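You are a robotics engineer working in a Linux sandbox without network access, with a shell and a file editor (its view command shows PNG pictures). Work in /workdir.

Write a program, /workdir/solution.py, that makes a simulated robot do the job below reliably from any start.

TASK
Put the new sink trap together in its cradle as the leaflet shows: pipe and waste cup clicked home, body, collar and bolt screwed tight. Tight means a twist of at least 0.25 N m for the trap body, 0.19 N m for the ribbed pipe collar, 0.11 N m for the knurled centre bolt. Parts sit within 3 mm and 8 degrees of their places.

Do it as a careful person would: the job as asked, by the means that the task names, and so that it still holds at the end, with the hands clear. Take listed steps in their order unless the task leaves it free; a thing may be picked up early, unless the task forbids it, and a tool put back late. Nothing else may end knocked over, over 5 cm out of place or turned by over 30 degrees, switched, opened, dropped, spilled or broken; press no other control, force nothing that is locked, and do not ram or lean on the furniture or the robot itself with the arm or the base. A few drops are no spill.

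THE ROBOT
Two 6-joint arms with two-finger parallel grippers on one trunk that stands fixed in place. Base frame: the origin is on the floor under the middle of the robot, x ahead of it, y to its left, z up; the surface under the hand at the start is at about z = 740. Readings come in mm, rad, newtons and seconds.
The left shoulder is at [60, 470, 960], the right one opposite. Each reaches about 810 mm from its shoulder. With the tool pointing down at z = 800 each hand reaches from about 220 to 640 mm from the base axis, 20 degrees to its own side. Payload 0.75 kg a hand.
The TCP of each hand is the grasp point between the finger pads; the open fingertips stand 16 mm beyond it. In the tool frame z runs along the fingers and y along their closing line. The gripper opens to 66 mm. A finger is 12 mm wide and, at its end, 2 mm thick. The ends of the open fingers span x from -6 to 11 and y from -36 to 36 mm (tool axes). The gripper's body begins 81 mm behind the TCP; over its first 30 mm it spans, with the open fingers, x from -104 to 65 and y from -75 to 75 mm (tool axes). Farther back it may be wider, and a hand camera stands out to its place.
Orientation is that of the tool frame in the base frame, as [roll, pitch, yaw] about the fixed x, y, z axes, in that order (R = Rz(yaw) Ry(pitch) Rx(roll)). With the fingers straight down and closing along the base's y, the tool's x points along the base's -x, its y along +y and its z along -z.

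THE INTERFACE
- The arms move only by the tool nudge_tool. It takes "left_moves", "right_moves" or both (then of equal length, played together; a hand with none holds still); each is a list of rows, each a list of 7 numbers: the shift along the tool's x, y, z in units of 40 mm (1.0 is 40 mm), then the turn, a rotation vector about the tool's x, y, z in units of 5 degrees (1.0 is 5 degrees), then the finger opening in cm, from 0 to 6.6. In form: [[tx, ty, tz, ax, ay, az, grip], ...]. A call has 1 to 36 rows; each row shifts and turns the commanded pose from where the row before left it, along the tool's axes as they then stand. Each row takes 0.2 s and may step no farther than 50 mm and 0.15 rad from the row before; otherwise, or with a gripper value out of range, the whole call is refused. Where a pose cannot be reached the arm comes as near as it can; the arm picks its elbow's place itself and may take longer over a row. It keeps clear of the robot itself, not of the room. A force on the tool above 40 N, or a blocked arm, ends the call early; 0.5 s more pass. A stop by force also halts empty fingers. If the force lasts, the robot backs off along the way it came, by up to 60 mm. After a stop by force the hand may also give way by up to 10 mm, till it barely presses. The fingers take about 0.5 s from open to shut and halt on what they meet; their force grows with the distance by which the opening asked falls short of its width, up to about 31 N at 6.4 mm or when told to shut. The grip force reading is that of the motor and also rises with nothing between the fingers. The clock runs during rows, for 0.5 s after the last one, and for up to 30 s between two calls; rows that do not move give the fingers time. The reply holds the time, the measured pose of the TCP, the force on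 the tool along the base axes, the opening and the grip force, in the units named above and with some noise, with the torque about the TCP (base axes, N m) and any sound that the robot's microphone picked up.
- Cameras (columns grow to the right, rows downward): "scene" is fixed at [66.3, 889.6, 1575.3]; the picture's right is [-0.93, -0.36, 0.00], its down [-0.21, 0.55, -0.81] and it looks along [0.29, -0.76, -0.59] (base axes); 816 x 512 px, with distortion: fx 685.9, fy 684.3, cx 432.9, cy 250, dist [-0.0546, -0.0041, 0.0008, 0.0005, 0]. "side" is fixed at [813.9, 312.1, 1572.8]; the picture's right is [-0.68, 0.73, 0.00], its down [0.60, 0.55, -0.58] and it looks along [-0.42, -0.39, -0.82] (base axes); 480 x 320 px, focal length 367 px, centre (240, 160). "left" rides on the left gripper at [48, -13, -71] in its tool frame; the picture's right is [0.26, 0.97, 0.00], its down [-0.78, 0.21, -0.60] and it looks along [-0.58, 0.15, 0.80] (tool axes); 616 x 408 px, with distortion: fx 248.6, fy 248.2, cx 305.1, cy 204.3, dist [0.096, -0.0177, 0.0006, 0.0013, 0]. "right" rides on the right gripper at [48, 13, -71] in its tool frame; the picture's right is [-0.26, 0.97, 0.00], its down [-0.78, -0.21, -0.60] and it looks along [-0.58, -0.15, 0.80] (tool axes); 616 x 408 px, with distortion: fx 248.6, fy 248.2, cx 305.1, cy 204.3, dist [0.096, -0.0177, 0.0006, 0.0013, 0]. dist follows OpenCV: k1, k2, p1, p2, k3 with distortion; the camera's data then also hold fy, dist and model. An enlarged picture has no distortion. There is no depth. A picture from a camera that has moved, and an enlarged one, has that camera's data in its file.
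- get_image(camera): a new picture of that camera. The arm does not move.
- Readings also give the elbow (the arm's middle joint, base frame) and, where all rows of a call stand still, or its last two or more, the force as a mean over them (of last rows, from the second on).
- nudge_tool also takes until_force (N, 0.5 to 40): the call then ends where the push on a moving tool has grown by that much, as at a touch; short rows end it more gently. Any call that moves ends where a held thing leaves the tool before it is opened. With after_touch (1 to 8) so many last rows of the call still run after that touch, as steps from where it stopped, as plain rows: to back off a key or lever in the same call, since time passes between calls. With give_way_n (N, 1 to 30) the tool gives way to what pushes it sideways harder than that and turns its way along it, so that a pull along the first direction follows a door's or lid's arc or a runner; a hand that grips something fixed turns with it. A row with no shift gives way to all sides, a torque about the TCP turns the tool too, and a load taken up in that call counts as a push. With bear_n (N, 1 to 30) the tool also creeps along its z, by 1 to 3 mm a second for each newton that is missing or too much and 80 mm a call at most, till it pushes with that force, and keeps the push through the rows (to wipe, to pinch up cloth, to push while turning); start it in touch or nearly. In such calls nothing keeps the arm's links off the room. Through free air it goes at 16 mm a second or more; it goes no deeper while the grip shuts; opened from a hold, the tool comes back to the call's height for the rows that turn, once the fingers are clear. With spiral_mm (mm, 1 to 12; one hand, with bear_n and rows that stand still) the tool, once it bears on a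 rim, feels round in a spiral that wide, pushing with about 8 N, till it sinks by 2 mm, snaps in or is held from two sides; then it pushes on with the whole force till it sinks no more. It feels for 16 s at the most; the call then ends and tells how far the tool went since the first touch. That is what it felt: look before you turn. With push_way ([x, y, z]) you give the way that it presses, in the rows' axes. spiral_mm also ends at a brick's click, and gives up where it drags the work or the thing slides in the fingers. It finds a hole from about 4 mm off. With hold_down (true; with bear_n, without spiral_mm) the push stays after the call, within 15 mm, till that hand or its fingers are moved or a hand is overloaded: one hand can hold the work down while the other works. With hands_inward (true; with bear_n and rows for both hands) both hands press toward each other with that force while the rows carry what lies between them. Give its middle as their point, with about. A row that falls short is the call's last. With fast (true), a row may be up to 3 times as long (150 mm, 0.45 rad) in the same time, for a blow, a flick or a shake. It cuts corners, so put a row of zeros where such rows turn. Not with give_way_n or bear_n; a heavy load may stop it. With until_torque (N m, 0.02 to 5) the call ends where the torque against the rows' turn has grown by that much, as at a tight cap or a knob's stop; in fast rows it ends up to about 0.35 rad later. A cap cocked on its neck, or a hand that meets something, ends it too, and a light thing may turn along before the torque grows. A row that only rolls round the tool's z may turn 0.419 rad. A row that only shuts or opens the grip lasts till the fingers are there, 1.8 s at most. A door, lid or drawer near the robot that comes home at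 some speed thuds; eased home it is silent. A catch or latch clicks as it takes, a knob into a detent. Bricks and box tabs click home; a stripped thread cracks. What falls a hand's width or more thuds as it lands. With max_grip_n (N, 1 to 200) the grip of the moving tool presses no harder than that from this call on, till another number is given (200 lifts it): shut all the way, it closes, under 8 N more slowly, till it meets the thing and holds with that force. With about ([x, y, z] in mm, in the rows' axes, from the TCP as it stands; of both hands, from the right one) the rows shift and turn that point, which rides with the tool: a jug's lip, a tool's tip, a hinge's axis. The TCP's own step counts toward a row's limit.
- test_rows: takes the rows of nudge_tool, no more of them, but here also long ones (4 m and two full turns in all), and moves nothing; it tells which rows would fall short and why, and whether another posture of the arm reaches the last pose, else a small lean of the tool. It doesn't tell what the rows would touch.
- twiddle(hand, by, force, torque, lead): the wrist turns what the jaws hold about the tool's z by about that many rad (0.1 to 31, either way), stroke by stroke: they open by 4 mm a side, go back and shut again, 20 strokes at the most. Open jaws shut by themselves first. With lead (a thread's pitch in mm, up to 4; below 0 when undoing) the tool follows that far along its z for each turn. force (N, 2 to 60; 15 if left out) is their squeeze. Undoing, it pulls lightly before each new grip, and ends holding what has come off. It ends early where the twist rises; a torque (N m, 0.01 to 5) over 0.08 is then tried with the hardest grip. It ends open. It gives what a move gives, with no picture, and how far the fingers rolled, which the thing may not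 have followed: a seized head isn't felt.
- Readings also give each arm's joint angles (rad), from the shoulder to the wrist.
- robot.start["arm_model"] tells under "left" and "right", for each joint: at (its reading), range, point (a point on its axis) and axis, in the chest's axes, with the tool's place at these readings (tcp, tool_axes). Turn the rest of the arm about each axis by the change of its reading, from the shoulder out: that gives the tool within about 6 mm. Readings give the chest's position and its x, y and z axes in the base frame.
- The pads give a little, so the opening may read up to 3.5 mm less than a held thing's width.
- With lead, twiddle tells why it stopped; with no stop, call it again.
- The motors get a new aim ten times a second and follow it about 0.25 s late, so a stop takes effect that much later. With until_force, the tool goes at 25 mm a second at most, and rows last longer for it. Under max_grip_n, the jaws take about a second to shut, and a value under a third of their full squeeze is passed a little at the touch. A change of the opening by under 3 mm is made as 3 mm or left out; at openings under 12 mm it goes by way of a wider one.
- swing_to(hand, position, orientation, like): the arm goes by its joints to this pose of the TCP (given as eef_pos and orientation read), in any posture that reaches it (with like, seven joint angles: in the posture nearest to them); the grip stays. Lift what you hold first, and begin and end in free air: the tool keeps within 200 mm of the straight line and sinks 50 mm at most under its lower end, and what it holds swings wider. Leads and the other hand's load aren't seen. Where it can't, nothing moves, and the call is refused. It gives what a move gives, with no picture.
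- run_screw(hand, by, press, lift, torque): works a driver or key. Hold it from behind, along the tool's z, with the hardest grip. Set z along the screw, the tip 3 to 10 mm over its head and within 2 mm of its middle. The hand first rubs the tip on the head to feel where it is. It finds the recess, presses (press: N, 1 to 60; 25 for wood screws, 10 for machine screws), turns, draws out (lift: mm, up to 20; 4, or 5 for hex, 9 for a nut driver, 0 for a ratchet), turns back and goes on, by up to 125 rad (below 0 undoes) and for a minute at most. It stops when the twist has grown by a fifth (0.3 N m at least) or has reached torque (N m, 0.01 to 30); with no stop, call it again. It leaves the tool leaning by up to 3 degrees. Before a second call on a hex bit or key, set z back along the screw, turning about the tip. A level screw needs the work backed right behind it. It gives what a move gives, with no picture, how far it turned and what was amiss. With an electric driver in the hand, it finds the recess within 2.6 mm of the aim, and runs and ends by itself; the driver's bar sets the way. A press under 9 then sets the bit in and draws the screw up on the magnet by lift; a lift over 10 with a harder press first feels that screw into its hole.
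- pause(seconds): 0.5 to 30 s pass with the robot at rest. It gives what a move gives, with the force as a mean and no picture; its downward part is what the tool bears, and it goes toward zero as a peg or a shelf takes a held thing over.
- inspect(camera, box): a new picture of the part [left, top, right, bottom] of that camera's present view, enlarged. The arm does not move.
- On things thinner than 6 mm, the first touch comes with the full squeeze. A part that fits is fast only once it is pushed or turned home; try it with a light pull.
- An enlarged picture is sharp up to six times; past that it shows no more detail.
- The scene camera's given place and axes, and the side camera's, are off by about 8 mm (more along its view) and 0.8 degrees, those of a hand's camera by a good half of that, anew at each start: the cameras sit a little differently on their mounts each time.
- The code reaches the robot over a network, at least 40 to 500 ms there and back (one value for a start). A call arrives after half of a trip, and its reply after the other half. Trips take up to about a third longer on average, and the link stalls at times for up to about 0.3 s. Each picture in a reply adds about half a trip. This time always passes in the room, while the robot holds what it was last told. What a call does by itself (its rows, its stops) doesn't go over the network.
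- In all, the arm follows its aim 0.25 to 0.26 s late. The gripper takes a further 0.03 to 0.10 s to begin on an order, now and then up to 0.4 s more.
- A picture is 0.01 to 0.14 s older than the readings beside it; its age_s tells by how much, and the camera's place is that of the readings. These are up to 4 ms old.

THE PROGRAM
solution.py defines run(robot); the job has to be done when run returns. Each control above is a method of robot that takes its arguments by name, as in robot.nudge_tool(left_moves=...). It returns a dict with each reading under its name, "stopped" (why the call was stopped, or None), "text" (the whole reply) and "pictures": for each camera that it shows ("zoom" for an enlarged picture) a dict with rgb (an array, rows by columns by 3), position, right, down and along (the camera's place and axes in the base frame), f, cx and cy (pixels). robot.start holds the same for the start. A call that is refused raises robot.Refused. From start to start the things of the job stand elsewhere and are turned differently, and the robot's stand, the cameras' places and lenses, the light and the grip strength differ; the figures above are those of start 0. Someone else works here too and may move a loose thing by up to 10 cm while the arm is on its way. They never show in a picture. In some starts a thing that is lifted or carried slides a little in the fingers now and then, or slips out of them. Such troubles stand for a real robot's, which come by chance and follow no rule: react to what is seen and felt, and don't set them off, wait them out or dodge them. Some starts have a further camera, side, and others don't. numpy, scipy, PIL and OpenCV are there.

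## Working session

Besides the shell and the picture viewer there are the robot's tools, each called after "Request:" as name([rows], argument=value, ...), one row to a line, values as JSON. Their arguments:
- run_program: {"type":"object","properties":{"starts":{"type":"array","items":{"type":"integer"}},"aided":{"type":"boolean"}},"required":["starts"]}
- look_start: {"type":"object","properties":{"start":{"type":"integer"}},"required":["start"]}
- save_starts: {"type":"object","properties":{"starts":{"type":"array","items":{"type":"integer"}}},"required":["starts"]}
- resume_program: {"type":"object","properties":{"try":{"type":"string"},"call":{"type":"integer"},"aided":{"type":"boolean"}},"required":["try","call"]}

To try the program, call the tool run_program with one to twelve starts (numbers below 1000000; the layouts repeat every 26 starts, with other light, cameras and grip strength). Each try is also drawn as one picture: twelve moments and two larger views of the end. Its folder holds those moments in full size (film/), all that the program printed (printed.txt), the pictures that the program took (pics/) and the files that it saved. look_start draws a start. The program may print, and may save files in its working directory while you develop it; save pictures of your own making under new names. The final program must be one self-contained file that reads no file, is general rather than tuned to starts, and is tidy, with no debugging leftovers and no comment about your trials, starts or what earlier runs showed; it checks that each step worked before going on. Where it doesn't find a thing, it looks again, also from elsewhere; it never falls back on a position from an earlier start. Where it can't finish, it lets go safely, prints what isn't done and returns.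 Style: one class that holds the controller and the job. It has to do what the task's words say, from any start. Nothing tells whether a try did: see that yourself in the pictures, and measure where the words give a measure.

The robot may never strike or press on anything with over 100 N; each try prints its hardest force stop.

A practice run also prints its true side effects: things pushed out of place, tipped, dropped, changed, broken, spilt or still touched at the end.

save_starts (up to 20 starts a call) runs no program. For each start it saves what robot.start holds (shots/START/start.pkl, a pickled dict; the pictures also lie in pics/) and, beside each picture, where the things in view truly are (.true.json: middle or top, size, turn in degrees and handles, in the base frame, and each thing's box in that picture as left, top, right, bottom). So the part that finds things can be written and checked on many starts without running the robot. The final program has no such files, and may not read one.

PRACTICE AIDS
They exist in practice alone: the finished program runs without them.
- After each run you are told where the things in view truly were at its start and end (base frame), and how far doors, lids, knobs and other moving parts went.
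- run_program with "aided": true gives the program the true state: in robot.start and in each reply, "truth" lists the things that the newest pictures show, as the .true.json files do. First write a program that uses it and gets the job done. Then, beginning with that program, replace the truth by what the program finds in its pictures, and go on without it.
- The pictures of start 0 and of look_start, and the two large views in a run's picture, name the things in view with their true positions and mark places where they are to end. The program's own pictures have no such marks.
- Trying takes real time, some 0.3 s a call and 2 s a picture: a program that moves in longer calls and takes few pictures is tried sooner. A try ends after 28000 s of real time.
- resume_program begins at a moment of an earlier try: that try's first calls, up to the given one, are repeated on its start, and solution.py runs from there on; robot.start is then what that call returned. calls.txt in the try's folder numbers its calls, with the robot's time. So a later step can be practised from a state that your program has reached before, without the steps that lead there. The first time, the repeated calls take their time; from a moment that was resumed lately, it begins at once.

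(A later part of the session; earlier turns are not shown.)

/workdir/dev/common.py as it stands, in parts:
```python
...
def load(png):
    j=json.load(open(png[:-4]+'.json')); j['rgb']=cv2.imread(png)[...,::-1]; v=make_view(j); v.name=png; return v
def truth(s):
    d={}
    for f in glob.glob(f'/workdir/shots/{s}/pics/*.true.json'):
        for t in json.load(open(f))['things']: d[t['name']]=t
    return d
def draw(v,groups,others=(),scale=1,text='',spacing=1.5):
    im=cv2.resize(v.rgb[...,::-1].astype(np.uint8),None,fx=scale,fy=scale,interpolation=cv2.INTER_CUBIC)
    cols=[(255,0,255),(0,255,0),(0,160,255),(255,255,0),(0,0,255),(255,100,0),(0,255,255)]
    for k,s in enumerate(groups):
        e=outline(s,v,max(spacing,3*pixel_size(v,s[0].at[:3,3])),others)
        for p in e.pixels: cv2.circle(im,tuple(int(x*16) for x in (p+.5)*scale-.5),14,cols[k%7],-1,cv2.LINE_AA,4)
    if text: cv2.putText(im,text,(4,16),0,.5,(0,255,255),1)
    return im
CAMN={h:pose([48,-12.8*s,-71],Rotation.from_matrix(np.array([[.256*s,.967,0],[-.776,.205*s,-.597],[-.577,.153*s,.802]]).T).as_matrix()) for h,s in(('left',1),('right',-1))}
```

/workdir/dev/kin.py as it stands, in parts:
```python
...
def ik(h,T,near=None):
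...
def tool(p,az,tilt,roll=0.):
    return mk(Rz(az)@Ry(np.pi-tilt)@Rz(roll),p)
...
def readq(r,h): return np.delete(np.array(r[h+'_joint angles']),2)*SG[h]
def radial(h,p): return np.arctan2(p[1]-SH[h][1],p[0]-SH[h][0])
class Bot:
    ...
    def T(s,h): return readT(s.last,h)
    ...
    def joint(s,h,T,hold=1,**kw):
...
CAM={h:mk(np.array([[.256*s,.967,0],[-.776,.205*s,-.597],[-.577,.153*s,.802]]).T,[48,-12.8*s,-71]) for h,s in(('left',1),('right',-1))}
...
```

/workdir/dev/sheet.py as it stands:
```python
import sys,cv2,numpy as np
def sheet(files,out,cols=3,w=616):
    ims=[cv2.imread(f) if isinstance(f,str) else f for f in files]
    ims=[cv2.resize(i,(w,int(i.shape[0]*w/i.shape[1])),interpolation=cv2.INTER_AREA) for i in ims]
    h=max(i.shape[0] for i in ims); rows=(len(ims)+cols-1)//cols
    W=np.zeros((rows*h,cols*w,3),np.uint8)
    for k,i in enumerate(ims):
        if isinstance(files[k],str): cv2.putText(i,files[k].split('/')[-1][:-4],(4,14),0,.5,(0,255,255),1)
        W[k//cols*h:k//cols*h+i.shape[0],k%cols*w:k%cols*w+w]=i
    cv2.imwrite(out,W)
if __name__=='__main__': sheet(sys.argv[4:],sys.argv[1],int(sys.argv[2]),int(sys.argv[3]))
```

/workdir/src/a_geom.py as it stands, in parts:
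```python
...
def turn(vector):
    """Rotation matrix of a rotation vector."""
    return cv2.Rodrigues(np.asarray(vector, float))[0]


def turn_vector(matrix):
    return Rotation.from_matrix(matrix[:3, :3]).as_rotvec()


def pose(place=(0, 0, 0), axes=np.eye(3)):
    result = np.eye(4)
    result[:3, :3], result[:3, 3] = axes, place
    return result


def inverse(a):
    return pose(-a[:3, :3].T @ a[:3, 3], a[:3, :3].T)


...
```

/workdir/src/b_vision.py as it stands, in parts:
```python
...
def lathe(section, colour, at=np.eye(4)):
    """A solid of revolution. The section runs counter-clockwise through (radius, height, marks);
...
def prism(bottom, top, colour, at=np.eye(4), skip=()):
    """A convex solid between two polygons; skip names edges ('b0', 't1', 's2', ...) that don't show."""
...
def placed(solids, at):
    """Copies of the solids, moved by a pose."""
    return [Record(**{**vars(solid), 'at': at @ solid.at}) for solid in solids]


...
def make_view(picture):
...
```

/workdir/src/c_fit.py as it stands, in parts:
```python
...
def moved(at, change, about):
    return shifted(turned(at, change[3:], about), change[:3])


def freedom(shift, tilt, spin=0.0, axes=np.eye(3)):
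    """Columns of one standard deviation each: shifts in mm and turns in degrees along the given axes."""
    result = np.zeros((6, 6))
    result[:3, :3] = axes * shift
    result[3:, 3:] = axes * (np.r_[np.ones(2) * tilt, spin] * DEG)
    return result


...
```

View /workdir/pics/a.png

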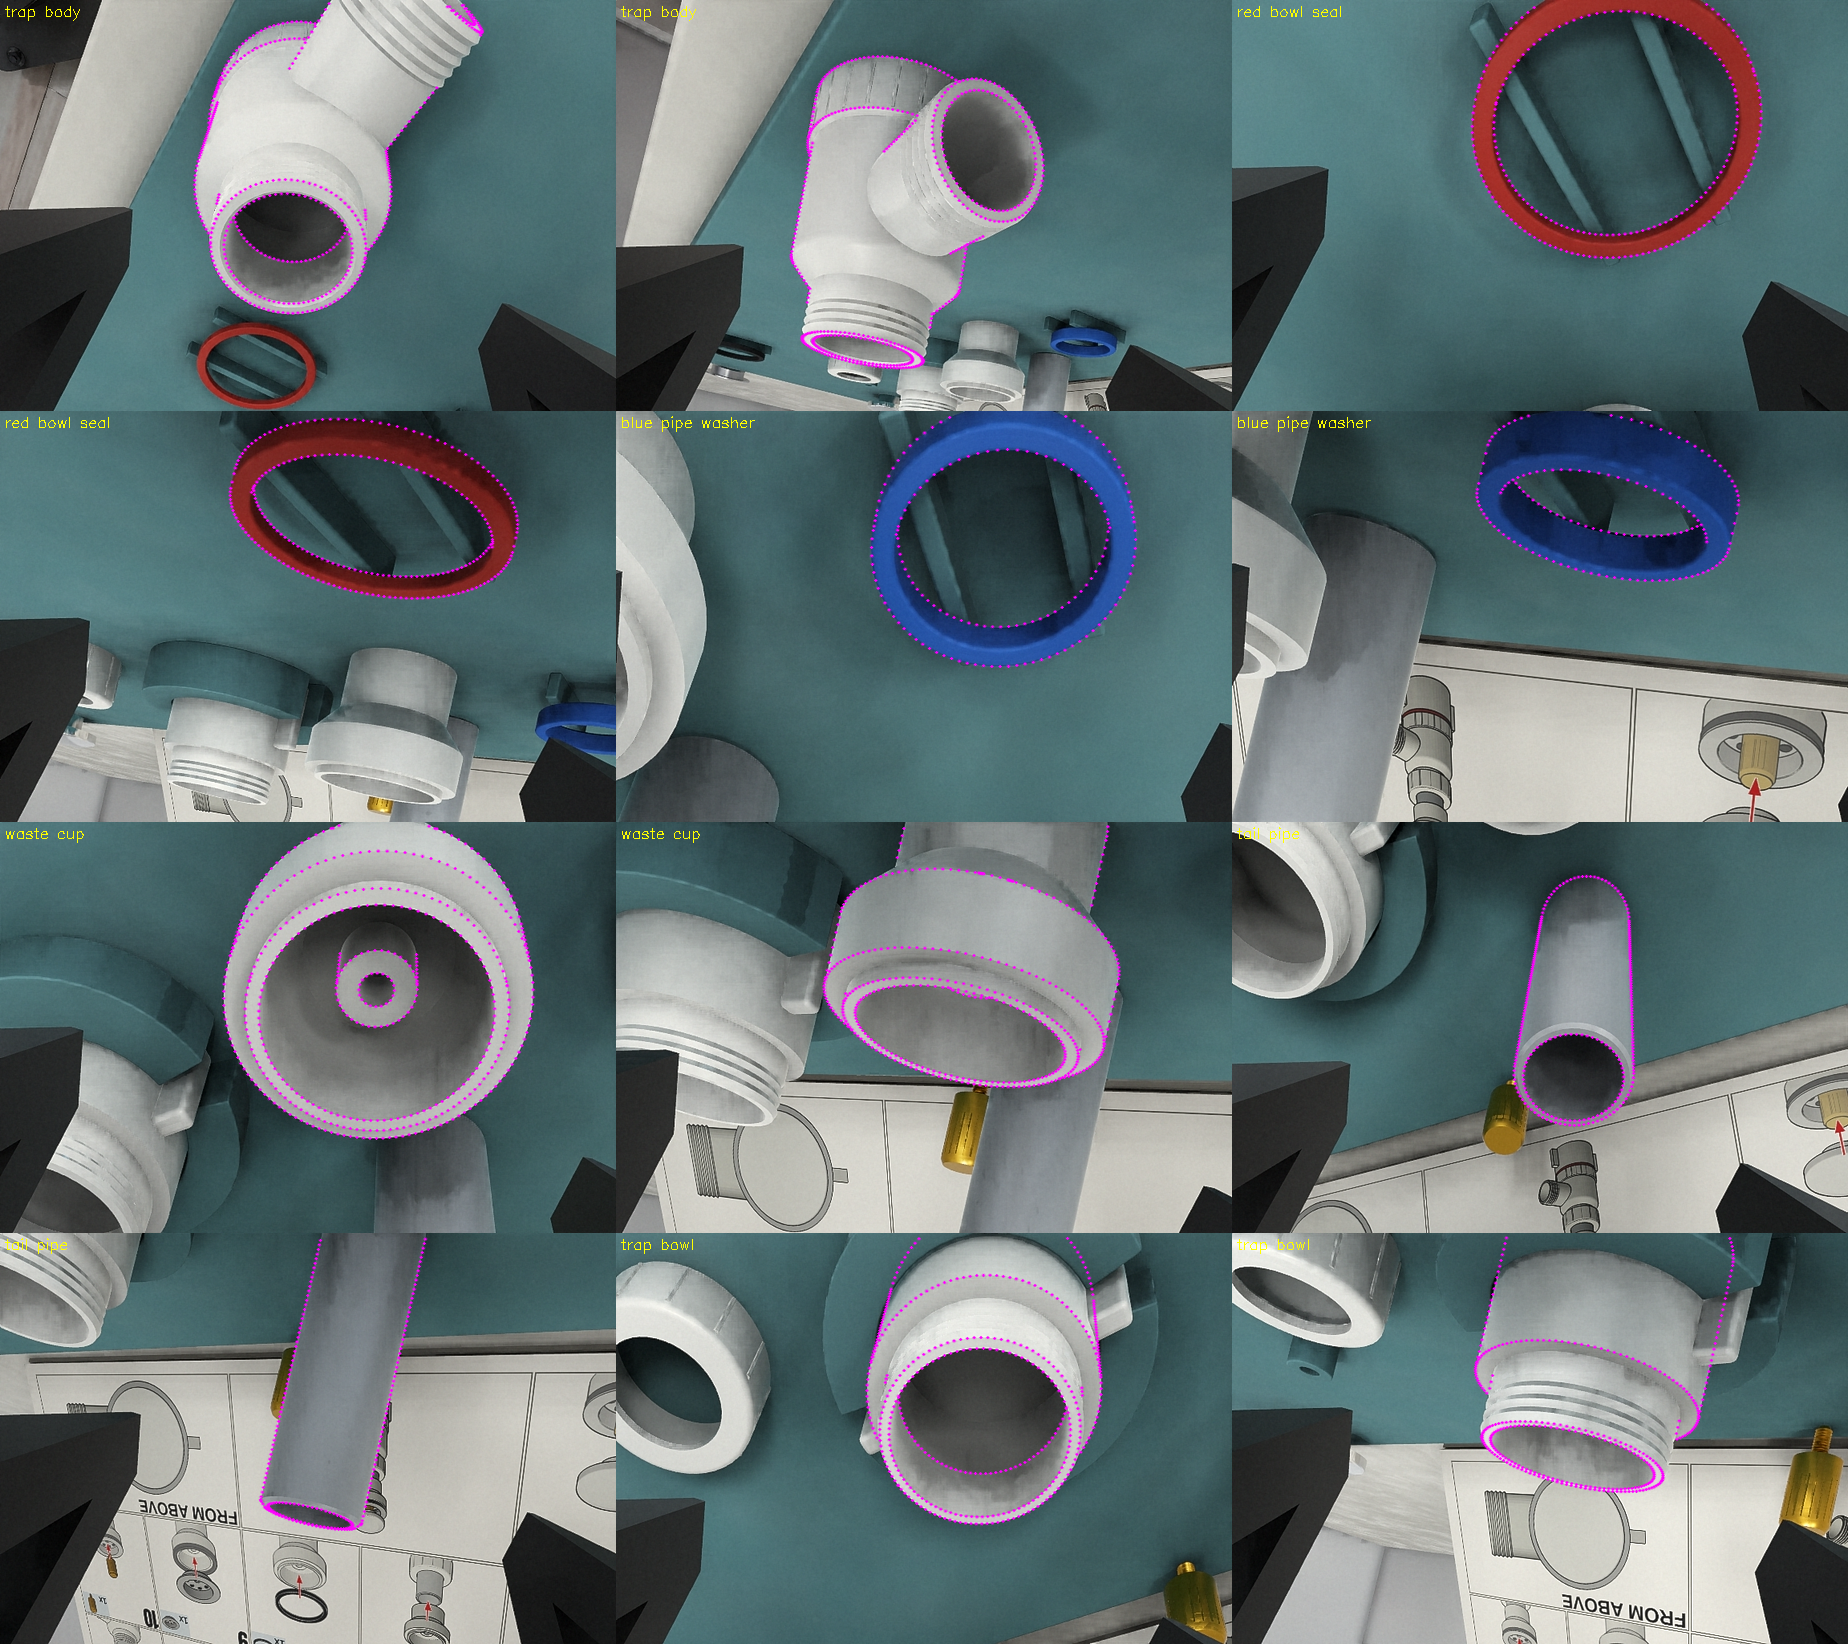

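View /workdir/pics/b.png

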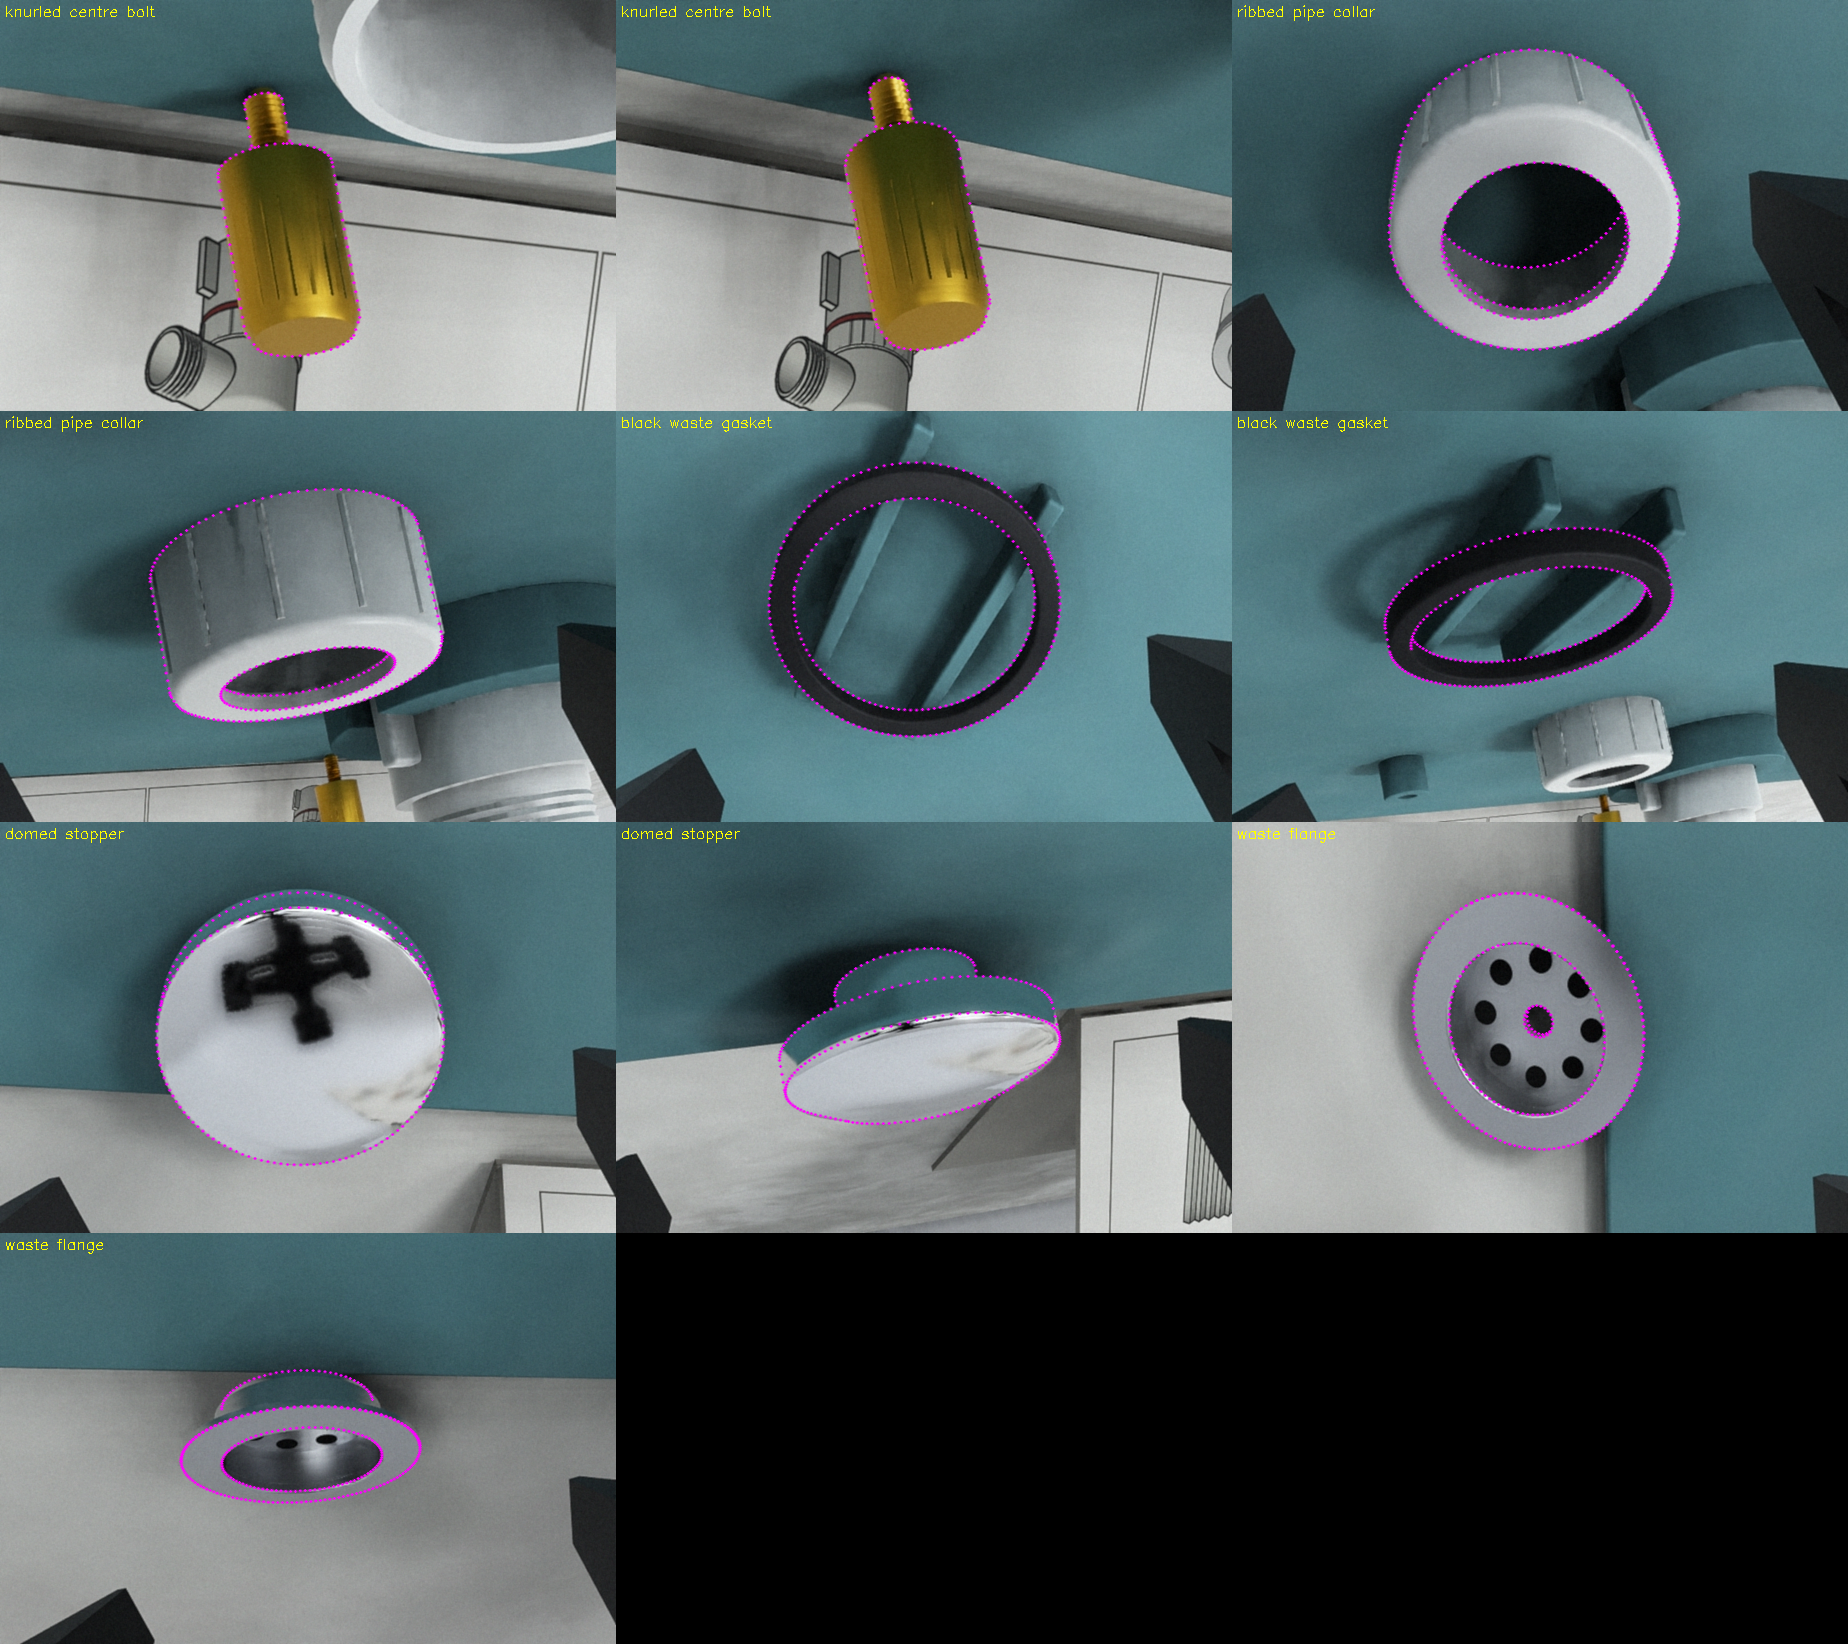

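```bash
cd /workdir; cat > solution.py <<'E'
import sys; sys.path.insert(0,'/workdir/dev')
from kin import *
import json,pickle
def run(robot):
    b=Bot(robot); rng=np.random.default_rng(1); out=[]
    B=[t for t in robot.start['truth'] if t['name']=='teal trap board'][0]['centre']
    b.joint('right',tool([300,-400,1050],0,.1))
    for h in ('left','right'):
        s=1 if h=='left' else -1
        n=0
        while n<22:
            P=np.array([rng.uniform(330,540),B[1]+s*rng.uniform(-40,260),rng.uniform(900,980)])
            az=radial(h,P)+rng.uniform(-1.2,1.2); T=tool(P,az,rng.uniform(0,.75),0)
            q=ik(h,T)
            if q is None or q[2]<.5 or q[4]<.25 or abs(q[3])>1.6: continue
            C=T@CAM[h]; d=C[:3,2]*.8+T[:3,2]*.5; g=C[:3,3]+d*(750-C[2,3])/d[2]
            if not(abs(g[0]-B[0])<190 and abs(g[1]-B[1])<300): continue
            n+=1
            r=b.joint(h,T,hold=3); p=robot.get_image(camera=h)
            out.append(dict(h=h,cmd=b.cmd[h],reply={k:v for k,v in r.items() if k!='pictures'},pic=p['pictures'][h],truth=p.get('truth')))
        b.joint(h,tool([300,400*s,1050],0,.1))
    pickle.dump((robot.start,out),open('data.pkl','wb'))
E
```

```text
(no output)
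```

Request:
run_program(starts=[1,5,10,15], aided=true)

```text
start 1: the program ran to its end; ended at 159 s after 91 calls; force stops 0; side effects: none; picture: runs/008_start1/film.png
truly, at the start (base frame, mm): red bowl seal middle [400.0, 185.0, 761.0], turned -90.0 degrees; blue pipe washer middle [535.0, 205.0, 762.0], turned -90.0 degrees; black waste gasket middle [395.0, -130.0, 761.0], turned -90.0 degrees; waste flange middle [453.0, -320.0, 756.0], turned -138.0 degrees; domed stopper middle [584.0, -226.0, 761.0], turned 141.0 degrees; trap body middle [512.0, 308.0, 790.0], turned 124.0 degrees; tail pipe middle [621.0, 219.0, 797.0], turned 36.0 degrees; ribbed pipe collar middle [492.0, -49.0, 761.0], turned -54.0 degrees; waste cup middle [339.0, -9.0, 773.0], turned 148.0 degrees; knurled centre bolt middle [604.0, -26.0, 770.0], turned 41.0 degrees; trap bowl middle [525.0, 45.0, 778.0], turned -90.0 degrees; teal trap board middle [480.0, 45.0, 755.0], turned -90.0 degrees; leaflet middle [775.0, -37.0, 873.0], turned -90.0 degrees
truly, at the end (base frame, mm): red bowl seal middle [400.0, 185.0, 761.0], turned -90.0 degrees; blue pipe washer middle [535.0, 205.0, 762.0], turned -90.0 degrees; black waste gasket middle [395.0, -130.0, 761.0], turned -90.0 degrees; waste flange middle [453.0, -320.0, 756.0], turned -138.0 degrees; domed stopper middle [584.0, -226.0, 761.0], turned 141.0 degrees; trap body middle [512.0, 308.0, 790.0], turned 124.0 degrees; tail pipe middle [621.0, 219.0, 797.0], turned 36.0 degrees; ribbed pipe collar middle [492.0, -49.0, 761.0], turned -54.0 degrees; waste cup middle [339.0, -9.0, 773.0], turned 148.0 degrees; knurled centre bolt middle [604.0, -26.0, 770.0], turned 41.0 degrees

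start 5: the program ran to its end; ended at 193 s after 91 calls; force stops 0; side effects: none; picture: runs/008_start5/film.png
truly, at the start (base frame, mm): red bowl seal middle [400.0, 135.0, 761.0], turned -90.0 degrees; blue pipe washer middle [535.0, 155.0, 762.0], turned -90.0 degrees; black waste gasket middle [395.0, -180.0, 761.0], turned -90.0 degrees; waste flange middle [449.0, -327.0, 757.0], turned 100.0 degrees; domed stopper middle [593.0, -338.0, 761.0], turned -47.0 degrees; trap body middle [358.0, 286.0, 790.0], turned 111.0 degrees; tail pipe middle [592.0, 34.0, 797.0], turned 131.0 degrees; ribbed pipe collar middle [504.0, -195.0, 761.0], turned -96.0 degrees; waste cup middle [331.0, -9.0, 773.0], turned -83.0 degrees; knurled centre bolt middle [614.0, -220.0, 770.0], turned -16.0 degrees; trap bowl middle [525.0, -5.0, 778.0], turned -90.0 degrees; teal trap board middle [480.0, -5.0, 755.0], turned -90.0 degrees
truly, at the end (base frame, mm): red bowl seal middle [400.0, 135.0, 761.0], turned -90.0 degrees; blue pipe washer middle [535.0, 155.0, 762.0], turned -90.0 degrees; black waste gasket middle [395.0, -180.0, 761.0], turned -90.0 degrees; waste flange middle [449.0, -327.0, 757.0], turned 100.0 degrees; domed stopper middle [593.0, -338.0, 761.0], turned -47.0 degrees; trap body middle [358.0, 286.0, 790.0], turned 111.0 degrees; tail pipe middle [592.0, 34.0, 797.0], turned 131.0 degrees; ribbed pipe collar middle [504.0, -195.0, 761.0], turned -96.0 degrees; waste cup middle [331.0, -9.0, 773.0], turned -83.0 degrees; knurled centre bolt middle [614.0, -220.0, 770.0], turned -16.0 degrees

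start 10: the program ran to its end; ended at 155 s after 91 calls; force stops 0; side effects: none; picture: runs/008_start10/film.png
truly, at the start (base frame, mm): red bowl seal middle [400.0, 235.0, 761.0], turned -90.0 degrees; blue pipe washer middle [535.0, 255.0, 762.0], turned -90.0 degrees; black waste gasket middle [395.0, -80.0, 761.0], turned -90.0 degrees; waste flange middle [445.0, -233.0, 757.0], turned 144.0 degrees; domed stopper middle [604.0, 139.0, 761.0], turned -177.0 degrees; trap body middle [334.0, 380.0, 790.0], turned 3.0 degrees; tail pipe middle [620.0, 258.0, 797.0], turned 10.0 degrees; ribbed pipe collar middle [407.0, 139.0, 761.0], turned -26.0 degrees; waste cup middle [324.0, 52.0, 773.0], turned 164.0 degrees; knurled centre bolt middle [587.0, 7.0, 770.0], turned -99.0 degrees; trap bowl middle [525.0, 95.0, 778.0], turned -90.0 degrees; teal trap board middle [480.0, 95.0, 755.0], turned -90.0 degrees
truly, at the end (base frame, mm): red bowl seal middle [400.0, 235.0, 761.0], turned -90.0 degrees; blue pipe washer middle [535.0, 255.0, 762.0], turned -90.0 degrees; black waste gasket middle [395.0, -80.0, 761.0], turned -90.0 degrees; waste flange middle [445.0, -233.0, 757.0], turned 144.0 degrees; domed stopper middle [604.0, 139.0, 761.0], turned -177.0 degrees; trap body middle [334.0, 380.0, 790.0], turned 3.0 degrees; tail pipe middle [620.0, 258.0, 797.0], turned 10.0 degrees; ribbed pipe collar middle [407.0, 139.0, 761.0], turned -26.0 degrees; waste cup middle [324.0, 52.0, 773.0], turned 164.0 degrees; knurled centre bolt middle [587.0, 7.0, 770.0], turned -99.0 degrees

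start 15: the program ran to its end; ended at 172 s after 91 calls; force stops 0; side effects: none; picture: runs/008_start15/film.png
truly, at the start (base frame, mm): red bowl seal middle [400.0, 135.0, 761.0], turned -90.0 degrees; blue pipe washer middle [535.0, 155.0, 762.0], turned -90.0 degrees; black waste gasket middle [395.0, -180.0, 761.0], turned -90.0 degrees; waste flange middle [453.0, -337.0, 757.0], turned 38.0 degrees; domed stopper middle [608.0, -321.0, 761.0], turned 152.0 degrees; trap body middle [496.0, 321.0, 790.0], turned 54.0 degrees; tail pipe middle [613.0, 289.0, 797.0], turned 161.0 degrees; ribbed pipe collar middle [444.0, -57.0, 761.0], turned 131.0 degrees; waste cup middle [332.0, -78.0, 773.0], turned 144.0 degrees; knurled centre bolt middle [632.0, -114.0, 770.0], turned -2.0 degrees; teal trap board middle [480.0, -5.0, 755.0], turned -90.0 degrees; trap bowl middle [525.0, -5.0, 778.0], turned -90.0 degrees
truly, at the end (base frame, mm): red bowl seal middle [400.0, 135.0, 761.0], turned -90.0 degrees; blue pipe washer middle [535.0, 155.0, 762.0], turned -90.0 degrees; black waste gasket middle [395.0, -180.0, 761.0], turned -90.0 degrees; waste flange middle [453.0, -337.0, 757.0], turned 38.0 degrees; domed stopper middle [608.0, -321.0, 761.0], turned 152.0 degrees; trap body middle [496.0, 321.0, 790.0], turned 54.0 degrees; tail pipe middle [613.0, 289.0, 797.0], turned 161.0 degrees; ribbed pipe collar middle [444.0, -57.0, 761.0], turned 131.0 degrees; waste cup middle [332.0, -78.0, 773.0], turned 144.0 degrees; knurled centre bolt middle [632.0, -114.0, 770.0], turned -2.0 degrees
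```

```bash
cd /workdir; ls runs; cat > src/d_parts.py <<'E'


# ---------------------------------------------------------------- the things, in mm, each from its foot

TABLE_Z, BOARD_Z = 740.0, 750.0


def ring(outer, inner, height, colour):
    return [lathe([(inner, 0), (outer, 0), (outer, height), (inner, height)], colour)]


def block(low, high, colour, skip=()):
    plan = [(low[0], low[1]), (high[0], low[1]), (high[0], high[1]), (low[0], high[1])]
    return prism([(*p, low[2]) for p in plan], [(*p, high[2]) for p in plan], colour, skip=skip)


def fingers(gap):
    """Both fingers at an opening, in the tool's frame."""
    def section(side, z, x0, x1, y0, y1):
        return [(x, side * (gap / 2 + y), z) for x, y in ((x0, y0), (x1, y0), (x1, y1), (x0, y1))]
    return [prism(section(side, -26, -16.2, 16.8, 4.0, 19.4), section(side, 16, -1.9, 8.05, 0.2, 2.0), BLACK,
                  skip=('b',)) for side in (1, -1)]


SHAPES = {
    'bowl': [lathe([(0, 0), (29, 0), (29, 40, 'c'), (24.5, 40), (24.5, 45, 'x'), (24.3, 55), (23.6, 56, 'c'),
                    (21.4, 56, 'c'), (21.4, 37), (26, 36), (26, 3), (0, 3)], WHITE)],
    'seal': ring(29.5, 25.4, 3.5, RED),
    'body': [lathe([(25, 0), (29.5, 0), (29.5, 16, 'c'), (28, 16), (28, 54.3), (20.4, 63), (20.4, 69, 'x'),
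                    (20.2, 79), (19.8, 80, 'c'), (16.4, 80, 'c'), (16.4, 60.4), (25, 53)], WHITE),
             lathe([(17.1, 20), (17.1, 44, 'x'), (17.4, 57.4), (17, 58.6, 'c'), (14.4, 58.6, 'c'), (14.4, 20)], WHITE,
                   pose((0, 0, 37.3), turn(90 * DEG * Y)))],
    'pipe': [lathe([(13.4, 0), (14.7, 0), (16, 1.3), (16, 93.7), (14.7, 95), (13.4, 95, 'c')], STEEL)],
    'washer': ring(20, 16.5, 6.5, BLUE),
    'collar': [lathe([(21, 0), (25.5, 0), (25.5, 21), (24.9, 22.3), (23.6, 22.8), (16.4, 22.8, 'c'), (16.4, 19.7),
                      (21, 19.7)], WHITE)],
    'cup': [lathe([(16.4, 0), (20.5, 0), (20.5, 24.6), (29, 30, 'c'), (29, 44, 'c'), (24.5, 44), (24.5, 47, 'c'),
                   (21.9, 47, 'c'), (21.9, 20), (8, 20), (8, 34, 'c'), (3.5, 34, 'c'), (3.5, 20), (0, 20), (0, 18),
                   (16.4, 18)], WHITE)],
    'gasket': ring(29.5, 25.1, 4.5, BLACK),
    'flange': [lathe([(3.9, 0), (19.5, 0), (21.4, 12.6), (30, 12.6), (30, 14, 'c'), (20.3, 14, 'c'), (19, 2.6),
                      (3.9, 2.6, 'c')], CHROME)],
    'bolt': [lathe([(0, 0), (3, 0), (3, 11), (8, 11), (9, 12), (9, 37.5), (7.8, 40), (0, 40)], BRASS)],
    'stopper': [lathe([(9.5, 0), (14.2, 0), (14.2, 12), (27, 12), (27, 18.4, 'c'), (20, 21.6), (0, 22), (0, 12),
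                       (9.5, 12)], CHROME)],
}

# The board's frame has its origin under the cradle's middle and its long side along y.
BOARD_LOW, BOARD_HIGH = np.array([-210, -360, -10]), np.array([120, 360, 0])
BOARD = [block(BOARD_LOW, BOARD_HIGH, TEAL, skip=('s',))]
CRADLE = ring(44, 30, 20, TEAL)
E
cd dev; cat > t_kin0.py <<'E'
from common import *
import kin
NM={'red bowl seal':'seal','blue pipe washer':'washer','black waste gasket':'gasket','trap bowl':'bowl','trap body':'body','tail pipe':'pipe','ribbed pipe collar':'collar','waste cup':'cup','waste flange':'flange','knurled centre bolt':'bolt','domed stopper':'stopper'}
def true_pose(t):
    n=NM[t['name']]; T=pose([*t['centre'][:2],750 if t['foot_top_z'][0]==750 else 759],turn(Z*t['yaw']*DEG))
    return T@pose((-14.5,0,0)) if n=='body' else T
def world(tr):
    S=[]
    for t in tr.values():
        if t['name'] in NM and t['tilt']==0: S+=placed(SHAPES[NM[t['name']]],true_pose(t))
    B=pose([*tr['trap bowl']['centre'][:2],750])
    return S+placed(BOARD+CRADLE,B)
def long_fingers(gap):
    def section(side, z, x0, x1, y0, y1):
        return [(x, side * (gap / 2 + y), z) for x, y in ((x0, y0), (x1, y0), (x1, y1), (x0, y1))]
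    return [prism(section(side, -66, -31, 27, 7, 38), section(side, 16.5, -2.4, 8.6, 0, 2.3), BLACK) for side in (1, -1)]
if __name__=='__main__':
  ims=[]
  for d in sorted(glob.glob('/workdir/runs/00[89]_*')+glob.glob('/workdir/runs/01[01]_*')):
    s=int(d.split('start')[1]); st,out=pickle.load(open(d+'/data.pkl','rb')); tr=truth(s); res=[]
    for h in CAMN:
        v=make_view(st['pictures'][h]); v.pose=CAMN[h]
        r=fit(fingers(66.1),np.eye(4),[v],freedom(4.5,.3,.3),centre=CAMN[h][:3,3]); mount=inverse(r.pose)@CAMN[h]
        E=np.eye(4)
        for o in out:
            if o['h']!=h: continue
            for t in o['truth'] or []: tr[t['name']]=t
            W=world(tr); v=make_view(o['pic']); Tr=v.given@inverse(CAMN[h]); v.pose=Tr@E@mount; tool=Tr@E
            oth=placed(long_fingers(66),tool); c=tool[:3,3]
            r=max((fit(W,moved(np.eye(4),k,c),[v],freedom(7,2,2),centre=c,others=oth) for k in (np.zeros(6),*(np.random.randn(3,6)*[4,4,4,.03,.03,.03]))),key=lambda r:r.score)
            true=inverse(r.pose)@tool
            if r.score>.5: E=inverse(Tr)@true
            q=kin.readq(o['reply'],h); e=inverse(Tr)@true
            res.append(dict(s=s,h=h,q=q,read=Tr,true=true,score=r.score,cmd=o['cmd'],reply=o['reply'],mount=mount,spread=r.spread))
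            if s==1: print(s,h,q,'%.2f'%r.score,true[:3,3]-Tr[:3,3],turn_vector(e)/DEG)
            if len(res) in (3,30) and len(ims)<6: ims.append(draw(v,[placed(W,r.pose)],oth))
    pickle.dump(res,open(f'kin_{s}.pkl','wb')); print(s,np.array([r['score'] for r in res]))
  sheet(ims,'/workdir/pics/a.png',3,616)
E
time python3 t_kin0.py
```

```text
003_start0
004_start2
005_start0
006_start0
007_start0
008_start1
008_start10
008_start15
008_start5
Still running in the background as job /tmp/bash_jobs.1000/87c17b45fe26 (pid 1690).
```

```bash
cd /workdir; cat /tmp/bash_jobs.1000/87c17b45fe26/stdout | tail -30; cat /tmp/bash_jobs.1000/87c17b45fe26/stderr; ls dev; top -bn1 | head -12; free -m
```

```text
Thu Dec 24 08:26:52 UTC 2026
003_start0
004_start2
005_start0
006_start0
007_start0
008_start1
008_start10
008_start15
008_start5
__pycache__
bundle.py
common.py
kin.py
kin_1.pkl
kin_10.pkl
kin_15.pkl
shapes0.py
sheet.py
t_finger.py
t_kin0.py
t_parts.py
top - 08:36:47 up 49 min,  0 users,  load average: 1.54, 1.33, 0.77
Tasks: 82 total, 2 running, 80 sleep, 0 d-sleep, 0 stopped, 0 zombie
%Cpu(s): 57.1 us,  2.4 sy,  0.0 ni, 40.5 id,  0.0 wa,  0.0 hi,  0.0 si,  0.0 st 
MiB Mem :   3984.7 total,   3164.8 free,    555.5 used,    485.6 buff/cache     
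MiB Swap:      0.0 total,      0.0 free,      0.0 used.   3429.3 avail Mem 

  PID USER      PR  NI    VIRT    RES    SHR S  %CPU  %MEM     TIME+ COMMAND
 1696 agent     20   0  709144 252376  49132 R 117.1   6.2  13:57.81 python3.13
    1 root      10 -10   65092  12836   9960 S   0.0   0.3   0:10.48 process_a+
    2 root      20   0       0      0      0 S   0.0   0.0   0:00.00 kthreadd
    3 root      20   0       0      0      0 S   0.0   0.0   0:00.00 pool_work+
    4 root       0 -20       0      0      0 I   0.0   0.0   0:00.00 kworker/R+
               total        used        free      shared  buff/cache   available
Mem:            3984         555        3164          13         485        3429
Swap:              0           0           0
```

```bash
sleep 150; cat /tmp/bash_jobs.1000/87c17b45fe26/stdout | tail -n +11 | cut -c1-170; cat /tmp/bash_jobs.1000/87c17b45fe26/stderr
```

```text
1 left [-0.54  0.24  1.66 -0.01  1.21 -0.11] 0.79 [-0.56  1.4  -0.04] [0.61 1.33 1.18]
1 left [-0.67  0.51  1.3   0.15  1.18 -0.79] 0.73 [-0.07  2.84 -0.92] [-0.18  1.5   1.06]
1 left [-0.81  0.66  1.02 -0.14  1.32  0.78] 0.72 [-0.06  2.86  0.3 ] [1.21 0.24 1.22]
1 left [-0.41  0.44  1.63 -0.85  0.88  1.52] 0.67 [1.47 0.3  1.83] [ 0.86 -0.58  1.04]
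1 left [-0.95  0.56  1.19  0.35  1.08 -0.88] 0.74 [ 0.7   4.23 -2.18] [-0.33  1.31  0.94]
1 left [-0.3   0.15  1.93 -0.68  0.72  1.19] 0.67 [1.58 0.43 0.62] [ 1.06 -0.08  0.9 ]
1 left [-0.48  0.28  1.66 -0.66  0.98  1.37] 0.69 [0.39 1.08 1.99] [ 0.88 -0.4   1.05]
1 left [-0.54  0.38  1.53  0.09  1.12 -0.79] 0.74 [-0.02  1.79 -0.52] [-0.21  1.56  1.01]
1 left [-0.78 -0.07  2.    0.34  1.06 -1.2 ] 0.71 [-0.26  2.53 -1.09] [-0.8   1.33  0.9 ]
1 left [-1.08  0.44  1.44  0.51  0.81 -0.93] 0.75 [ 2.28  4.86 -2.58] [-0.54  1.13  0.77]
1 left [-0.77  0.07  1.87 -0.15  0.79  0.31] 0.74 [ 0.06  1.78 -1.02] [0.73 0.88 0.79]
1 left [-0.61  0.48  1.34 -0.56  0.95  1.09] 0.73 [0.71 1.6  1.07] [ 1.06 -0.08  1.04]
1 left [-0.61  0.    2.11 -0.12  0.82  0.42] 0.73 [-0.2   1.65 -0.98] [0.81 0.73 0.94]
1 left [-0.72  0.91  0.56 -0.19  1.61  1.23] 0.71 [-0.07  3.28  1.18] [ 1.17 -0.32  1.48]
1 left [-0.81  0.46  1.43 -0.26  0.78  0.5 ] 0.72 [ 0.5   2.12 -0.19] [0.86 0.7  0.85]
1 left [-0.8   0.39  1.56  0.18  1.16 -1.33] 0.70 [ 0.19  2.2  -0.57] [-0.92  1.37  0.92]
1 left [-1.06  0.47  1.45  0.46  0.88 -1.  ] 0.72 [ 2.02  4.83 -2.14] [-0.53  1.19  0.76]
1 left [-0.94  0.24  1.75  0.2   0.86 -0.57] 0.72 [ 1.17  3.26 -1.19] [-0.05  1.46  0.76]
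1 left [-0.44  0.17  1.76 -0.17  0.92  0.46] 0.72 [0.33 1.27 0.09] [0.99 0.87 0.88]
1 left [-0.85  0.61  1.16 -0.14  1.17  0.6 ] 0.73 [-0.09  2.59 -0.19] [1.11 0.47 1.05]
1 left [-0.69  0.23  1.84 -0.4   0.93  1.25] 0.69 [-0.01  1.36  0.27] [ 0.94 -0.38  0.98]
1 left [-0.71  0.79  0.67 -0.    1.57 -0.06] 0.74 [-0.79  3.03 -0.44] [0.82 1.17 1.4 ]
1 right [ 0.55  0.1   1.86  0.27  0.86 -0.69] 0.69 [ 0.8  -1.21  3.11] [-1.   -2.66  4.2 ]
1 right [ 0.83  0.87  0.57 -0.08  1.43  0.3 ] 0.74 [-1.4  -1.72 -0.46] [-3.02 -0.27  2.51]
1 right [ 0.48  0.17  1.92  0.51  0.88 -1.31] 0.64 [ 3.03 -0.95  3.7 ] [ 0.74 -3.3   4.07]
1 right [ 0.69  0.88  0.6   0.02  1.65 -0.63] 0.69 [-0.89 -1.07  0.79] [-2.3  -3.07  1.8 ]
1 right [ 0.93  0.82  0.77 -0.13  1.49  0.94] 0.76 [-2.23 -0.64 -1.61] [-2.22  1.82  2.31]
1 right [ 0.79  0.47  1.41  0.29  0.7  -0.48] 0.69 [ 3.36 -4.48  3.33] [-0.86 -2.2   4.36]
1 right [ 0.68  0.69  0.98  0.13  1.32 -0.74] 0.69 [-0.45 -1.02  2.27] [-1.68 -3.23  2.9 ]
1 right [ 0.62  0.03  2.01  0.37  0.87 -1.  ] 0.67 [1.09 0.1  2.47] [-0.21 -3.16  4.1 ]
1 right [ 0.72  0.17  1.85  0.01  1.   -0.04] 0.73 [-2.06  0.34  0.79] [-2.55 -1.17  3.92]
1 right [ 0.68  0.86  0.51  0.01  1.76 -1.05] 0.65 [-0.95 -1.8  -0.  ] [-1.1  -3.92  1.46]
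1 right [ 0.97  0.59  1.29  0.05  1.11 -0.28] 0.72 [-1.14 -0.54  0.42] [-2.35 -2.    3.56]
1 right [ 0.86  0.58  1.33  0.38  0.89 -0.87] 0.68 [ 3.02 -1.46  4.29] [-0.46 -2.95  4.08]
1 right [ 1.02  0.83  0.56  0.15  1.55 -0.65] 0.72 [-1.8  -0.74  1.82] [-1.75 -3.04  2.05]
1 right [ 0.88  0.57  1.26  0.28  1.18 -1.08] 0.71 [0.21 0.24 3.16] [-0.37 -3.6   3.27]
1 right [ 0.81  0.18  1.74 -0.07  1.19  0.98] 0.73 [-3.71  1.21 -1.21] [-2.2   1.75  3.31]
1 right [ 0.54  0.35  1.46  0.31  0.89 -0.63] 0.68 [ 1.6  -4.12  4.62] [-1.12 -2.66  4.07]
1 right [ 0.87  0.35  1.49 -0.01  0.96  0.01] 0.73 [-0.9  -1.37  0.44] [-2.28 -1.14  3.88]
1 right [ 0.59  0.41  1.41  0.03  1.29 -0.83] 0.66 [-1.81  0.08  0.5 ] [-1.56 -3.38  3.02]
1 right [ 0.9   0.43  1.36 -0.2   1.13  0.73] 0.74 [-3.21 -1.38 -2.37] [-2.26  0.89  3.46]
1 right [ 0.93  0.43  1.52 -0.06  1.17  1.08] 0.82 [-2.73  0.08 -0.67] [-1.86  2.04  3.39]
1 right [ 0.92  0.43  1.34 -0.13  1.23  0.65] 0.77 [-2.62 -0.64 -1.31] [-2.64  0.96  3.16]
1 right [ 0.48  0.49  1.47  0.65  0.86 -1.25] 0.63 [ 5.7  -5.    6.04] [ 0.54 -3.19  4.1 ]
1 [0.79 0.73 0.72 0.67 0.74 0.67 0.69 0.74 0.71 0.75 0.74 0.73 0.73 0.71 0.72 0.7  0.72 0.72 0.72 0.73 0.69 0.74 0.69 0.74 0.64 0.69 0.76 0.69 0.69 0.67 0.73
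 0.65 0.72 0.68 0.72 0.71 0.73 0.68 0.73 0.66 0.74 0.82 0.77 0.63]
10 [0.8  0.75 0.77 0.7  0.71 0.69 0.74 0.76 0.73 0.76 0.79 0.74 0.74 0.74 0.68 0.7  0.72 0.71 0.77 0.69 0.73 0.73 0.62 0.57 0.62 0.65 0.61 0.64 0.69 0.61 0.62
 0.78 0.61 0.66 0.6  0.7  0.79 0.73 0.62 0.72 0.79 0.71 0.64 0.61]
15 [0.76 0.71 0.7  0.64 0.72 0.65 0.65 0.68 0.68 0.76 0.69 0.72 0.67 0.7  0.71 0.74 0.68 0.69 0.68 0.64 0.7  0.7  0.83 0.74 0.73 0.74 0.83 0.79 0.74 0.75 0.73
 0.8  0.72 0.77 0.75 0.79 0.79 0.78 0.82 0.77 0.83 0.8  0.73 0.83]
5 [0.74 0.69 0.7  0.64 0.69 0.63 0.66 0.66 0.68 0.73 0.69 0.72 0.63 0.71 0.64 0.71 0.67 0.67 0.68 0.67 0.71 0.69 0.58 0.46 0.5  0.53 0.63 0.5  0.5  0.51 0.54
 0.58 0.49 0.52 0.55 0.61 0.55 0.55 0.61 0.5  0.54 0.58 0.51 0.63]

real	11m23.571s
user	15m43.578s
sys	0m21.384s
```

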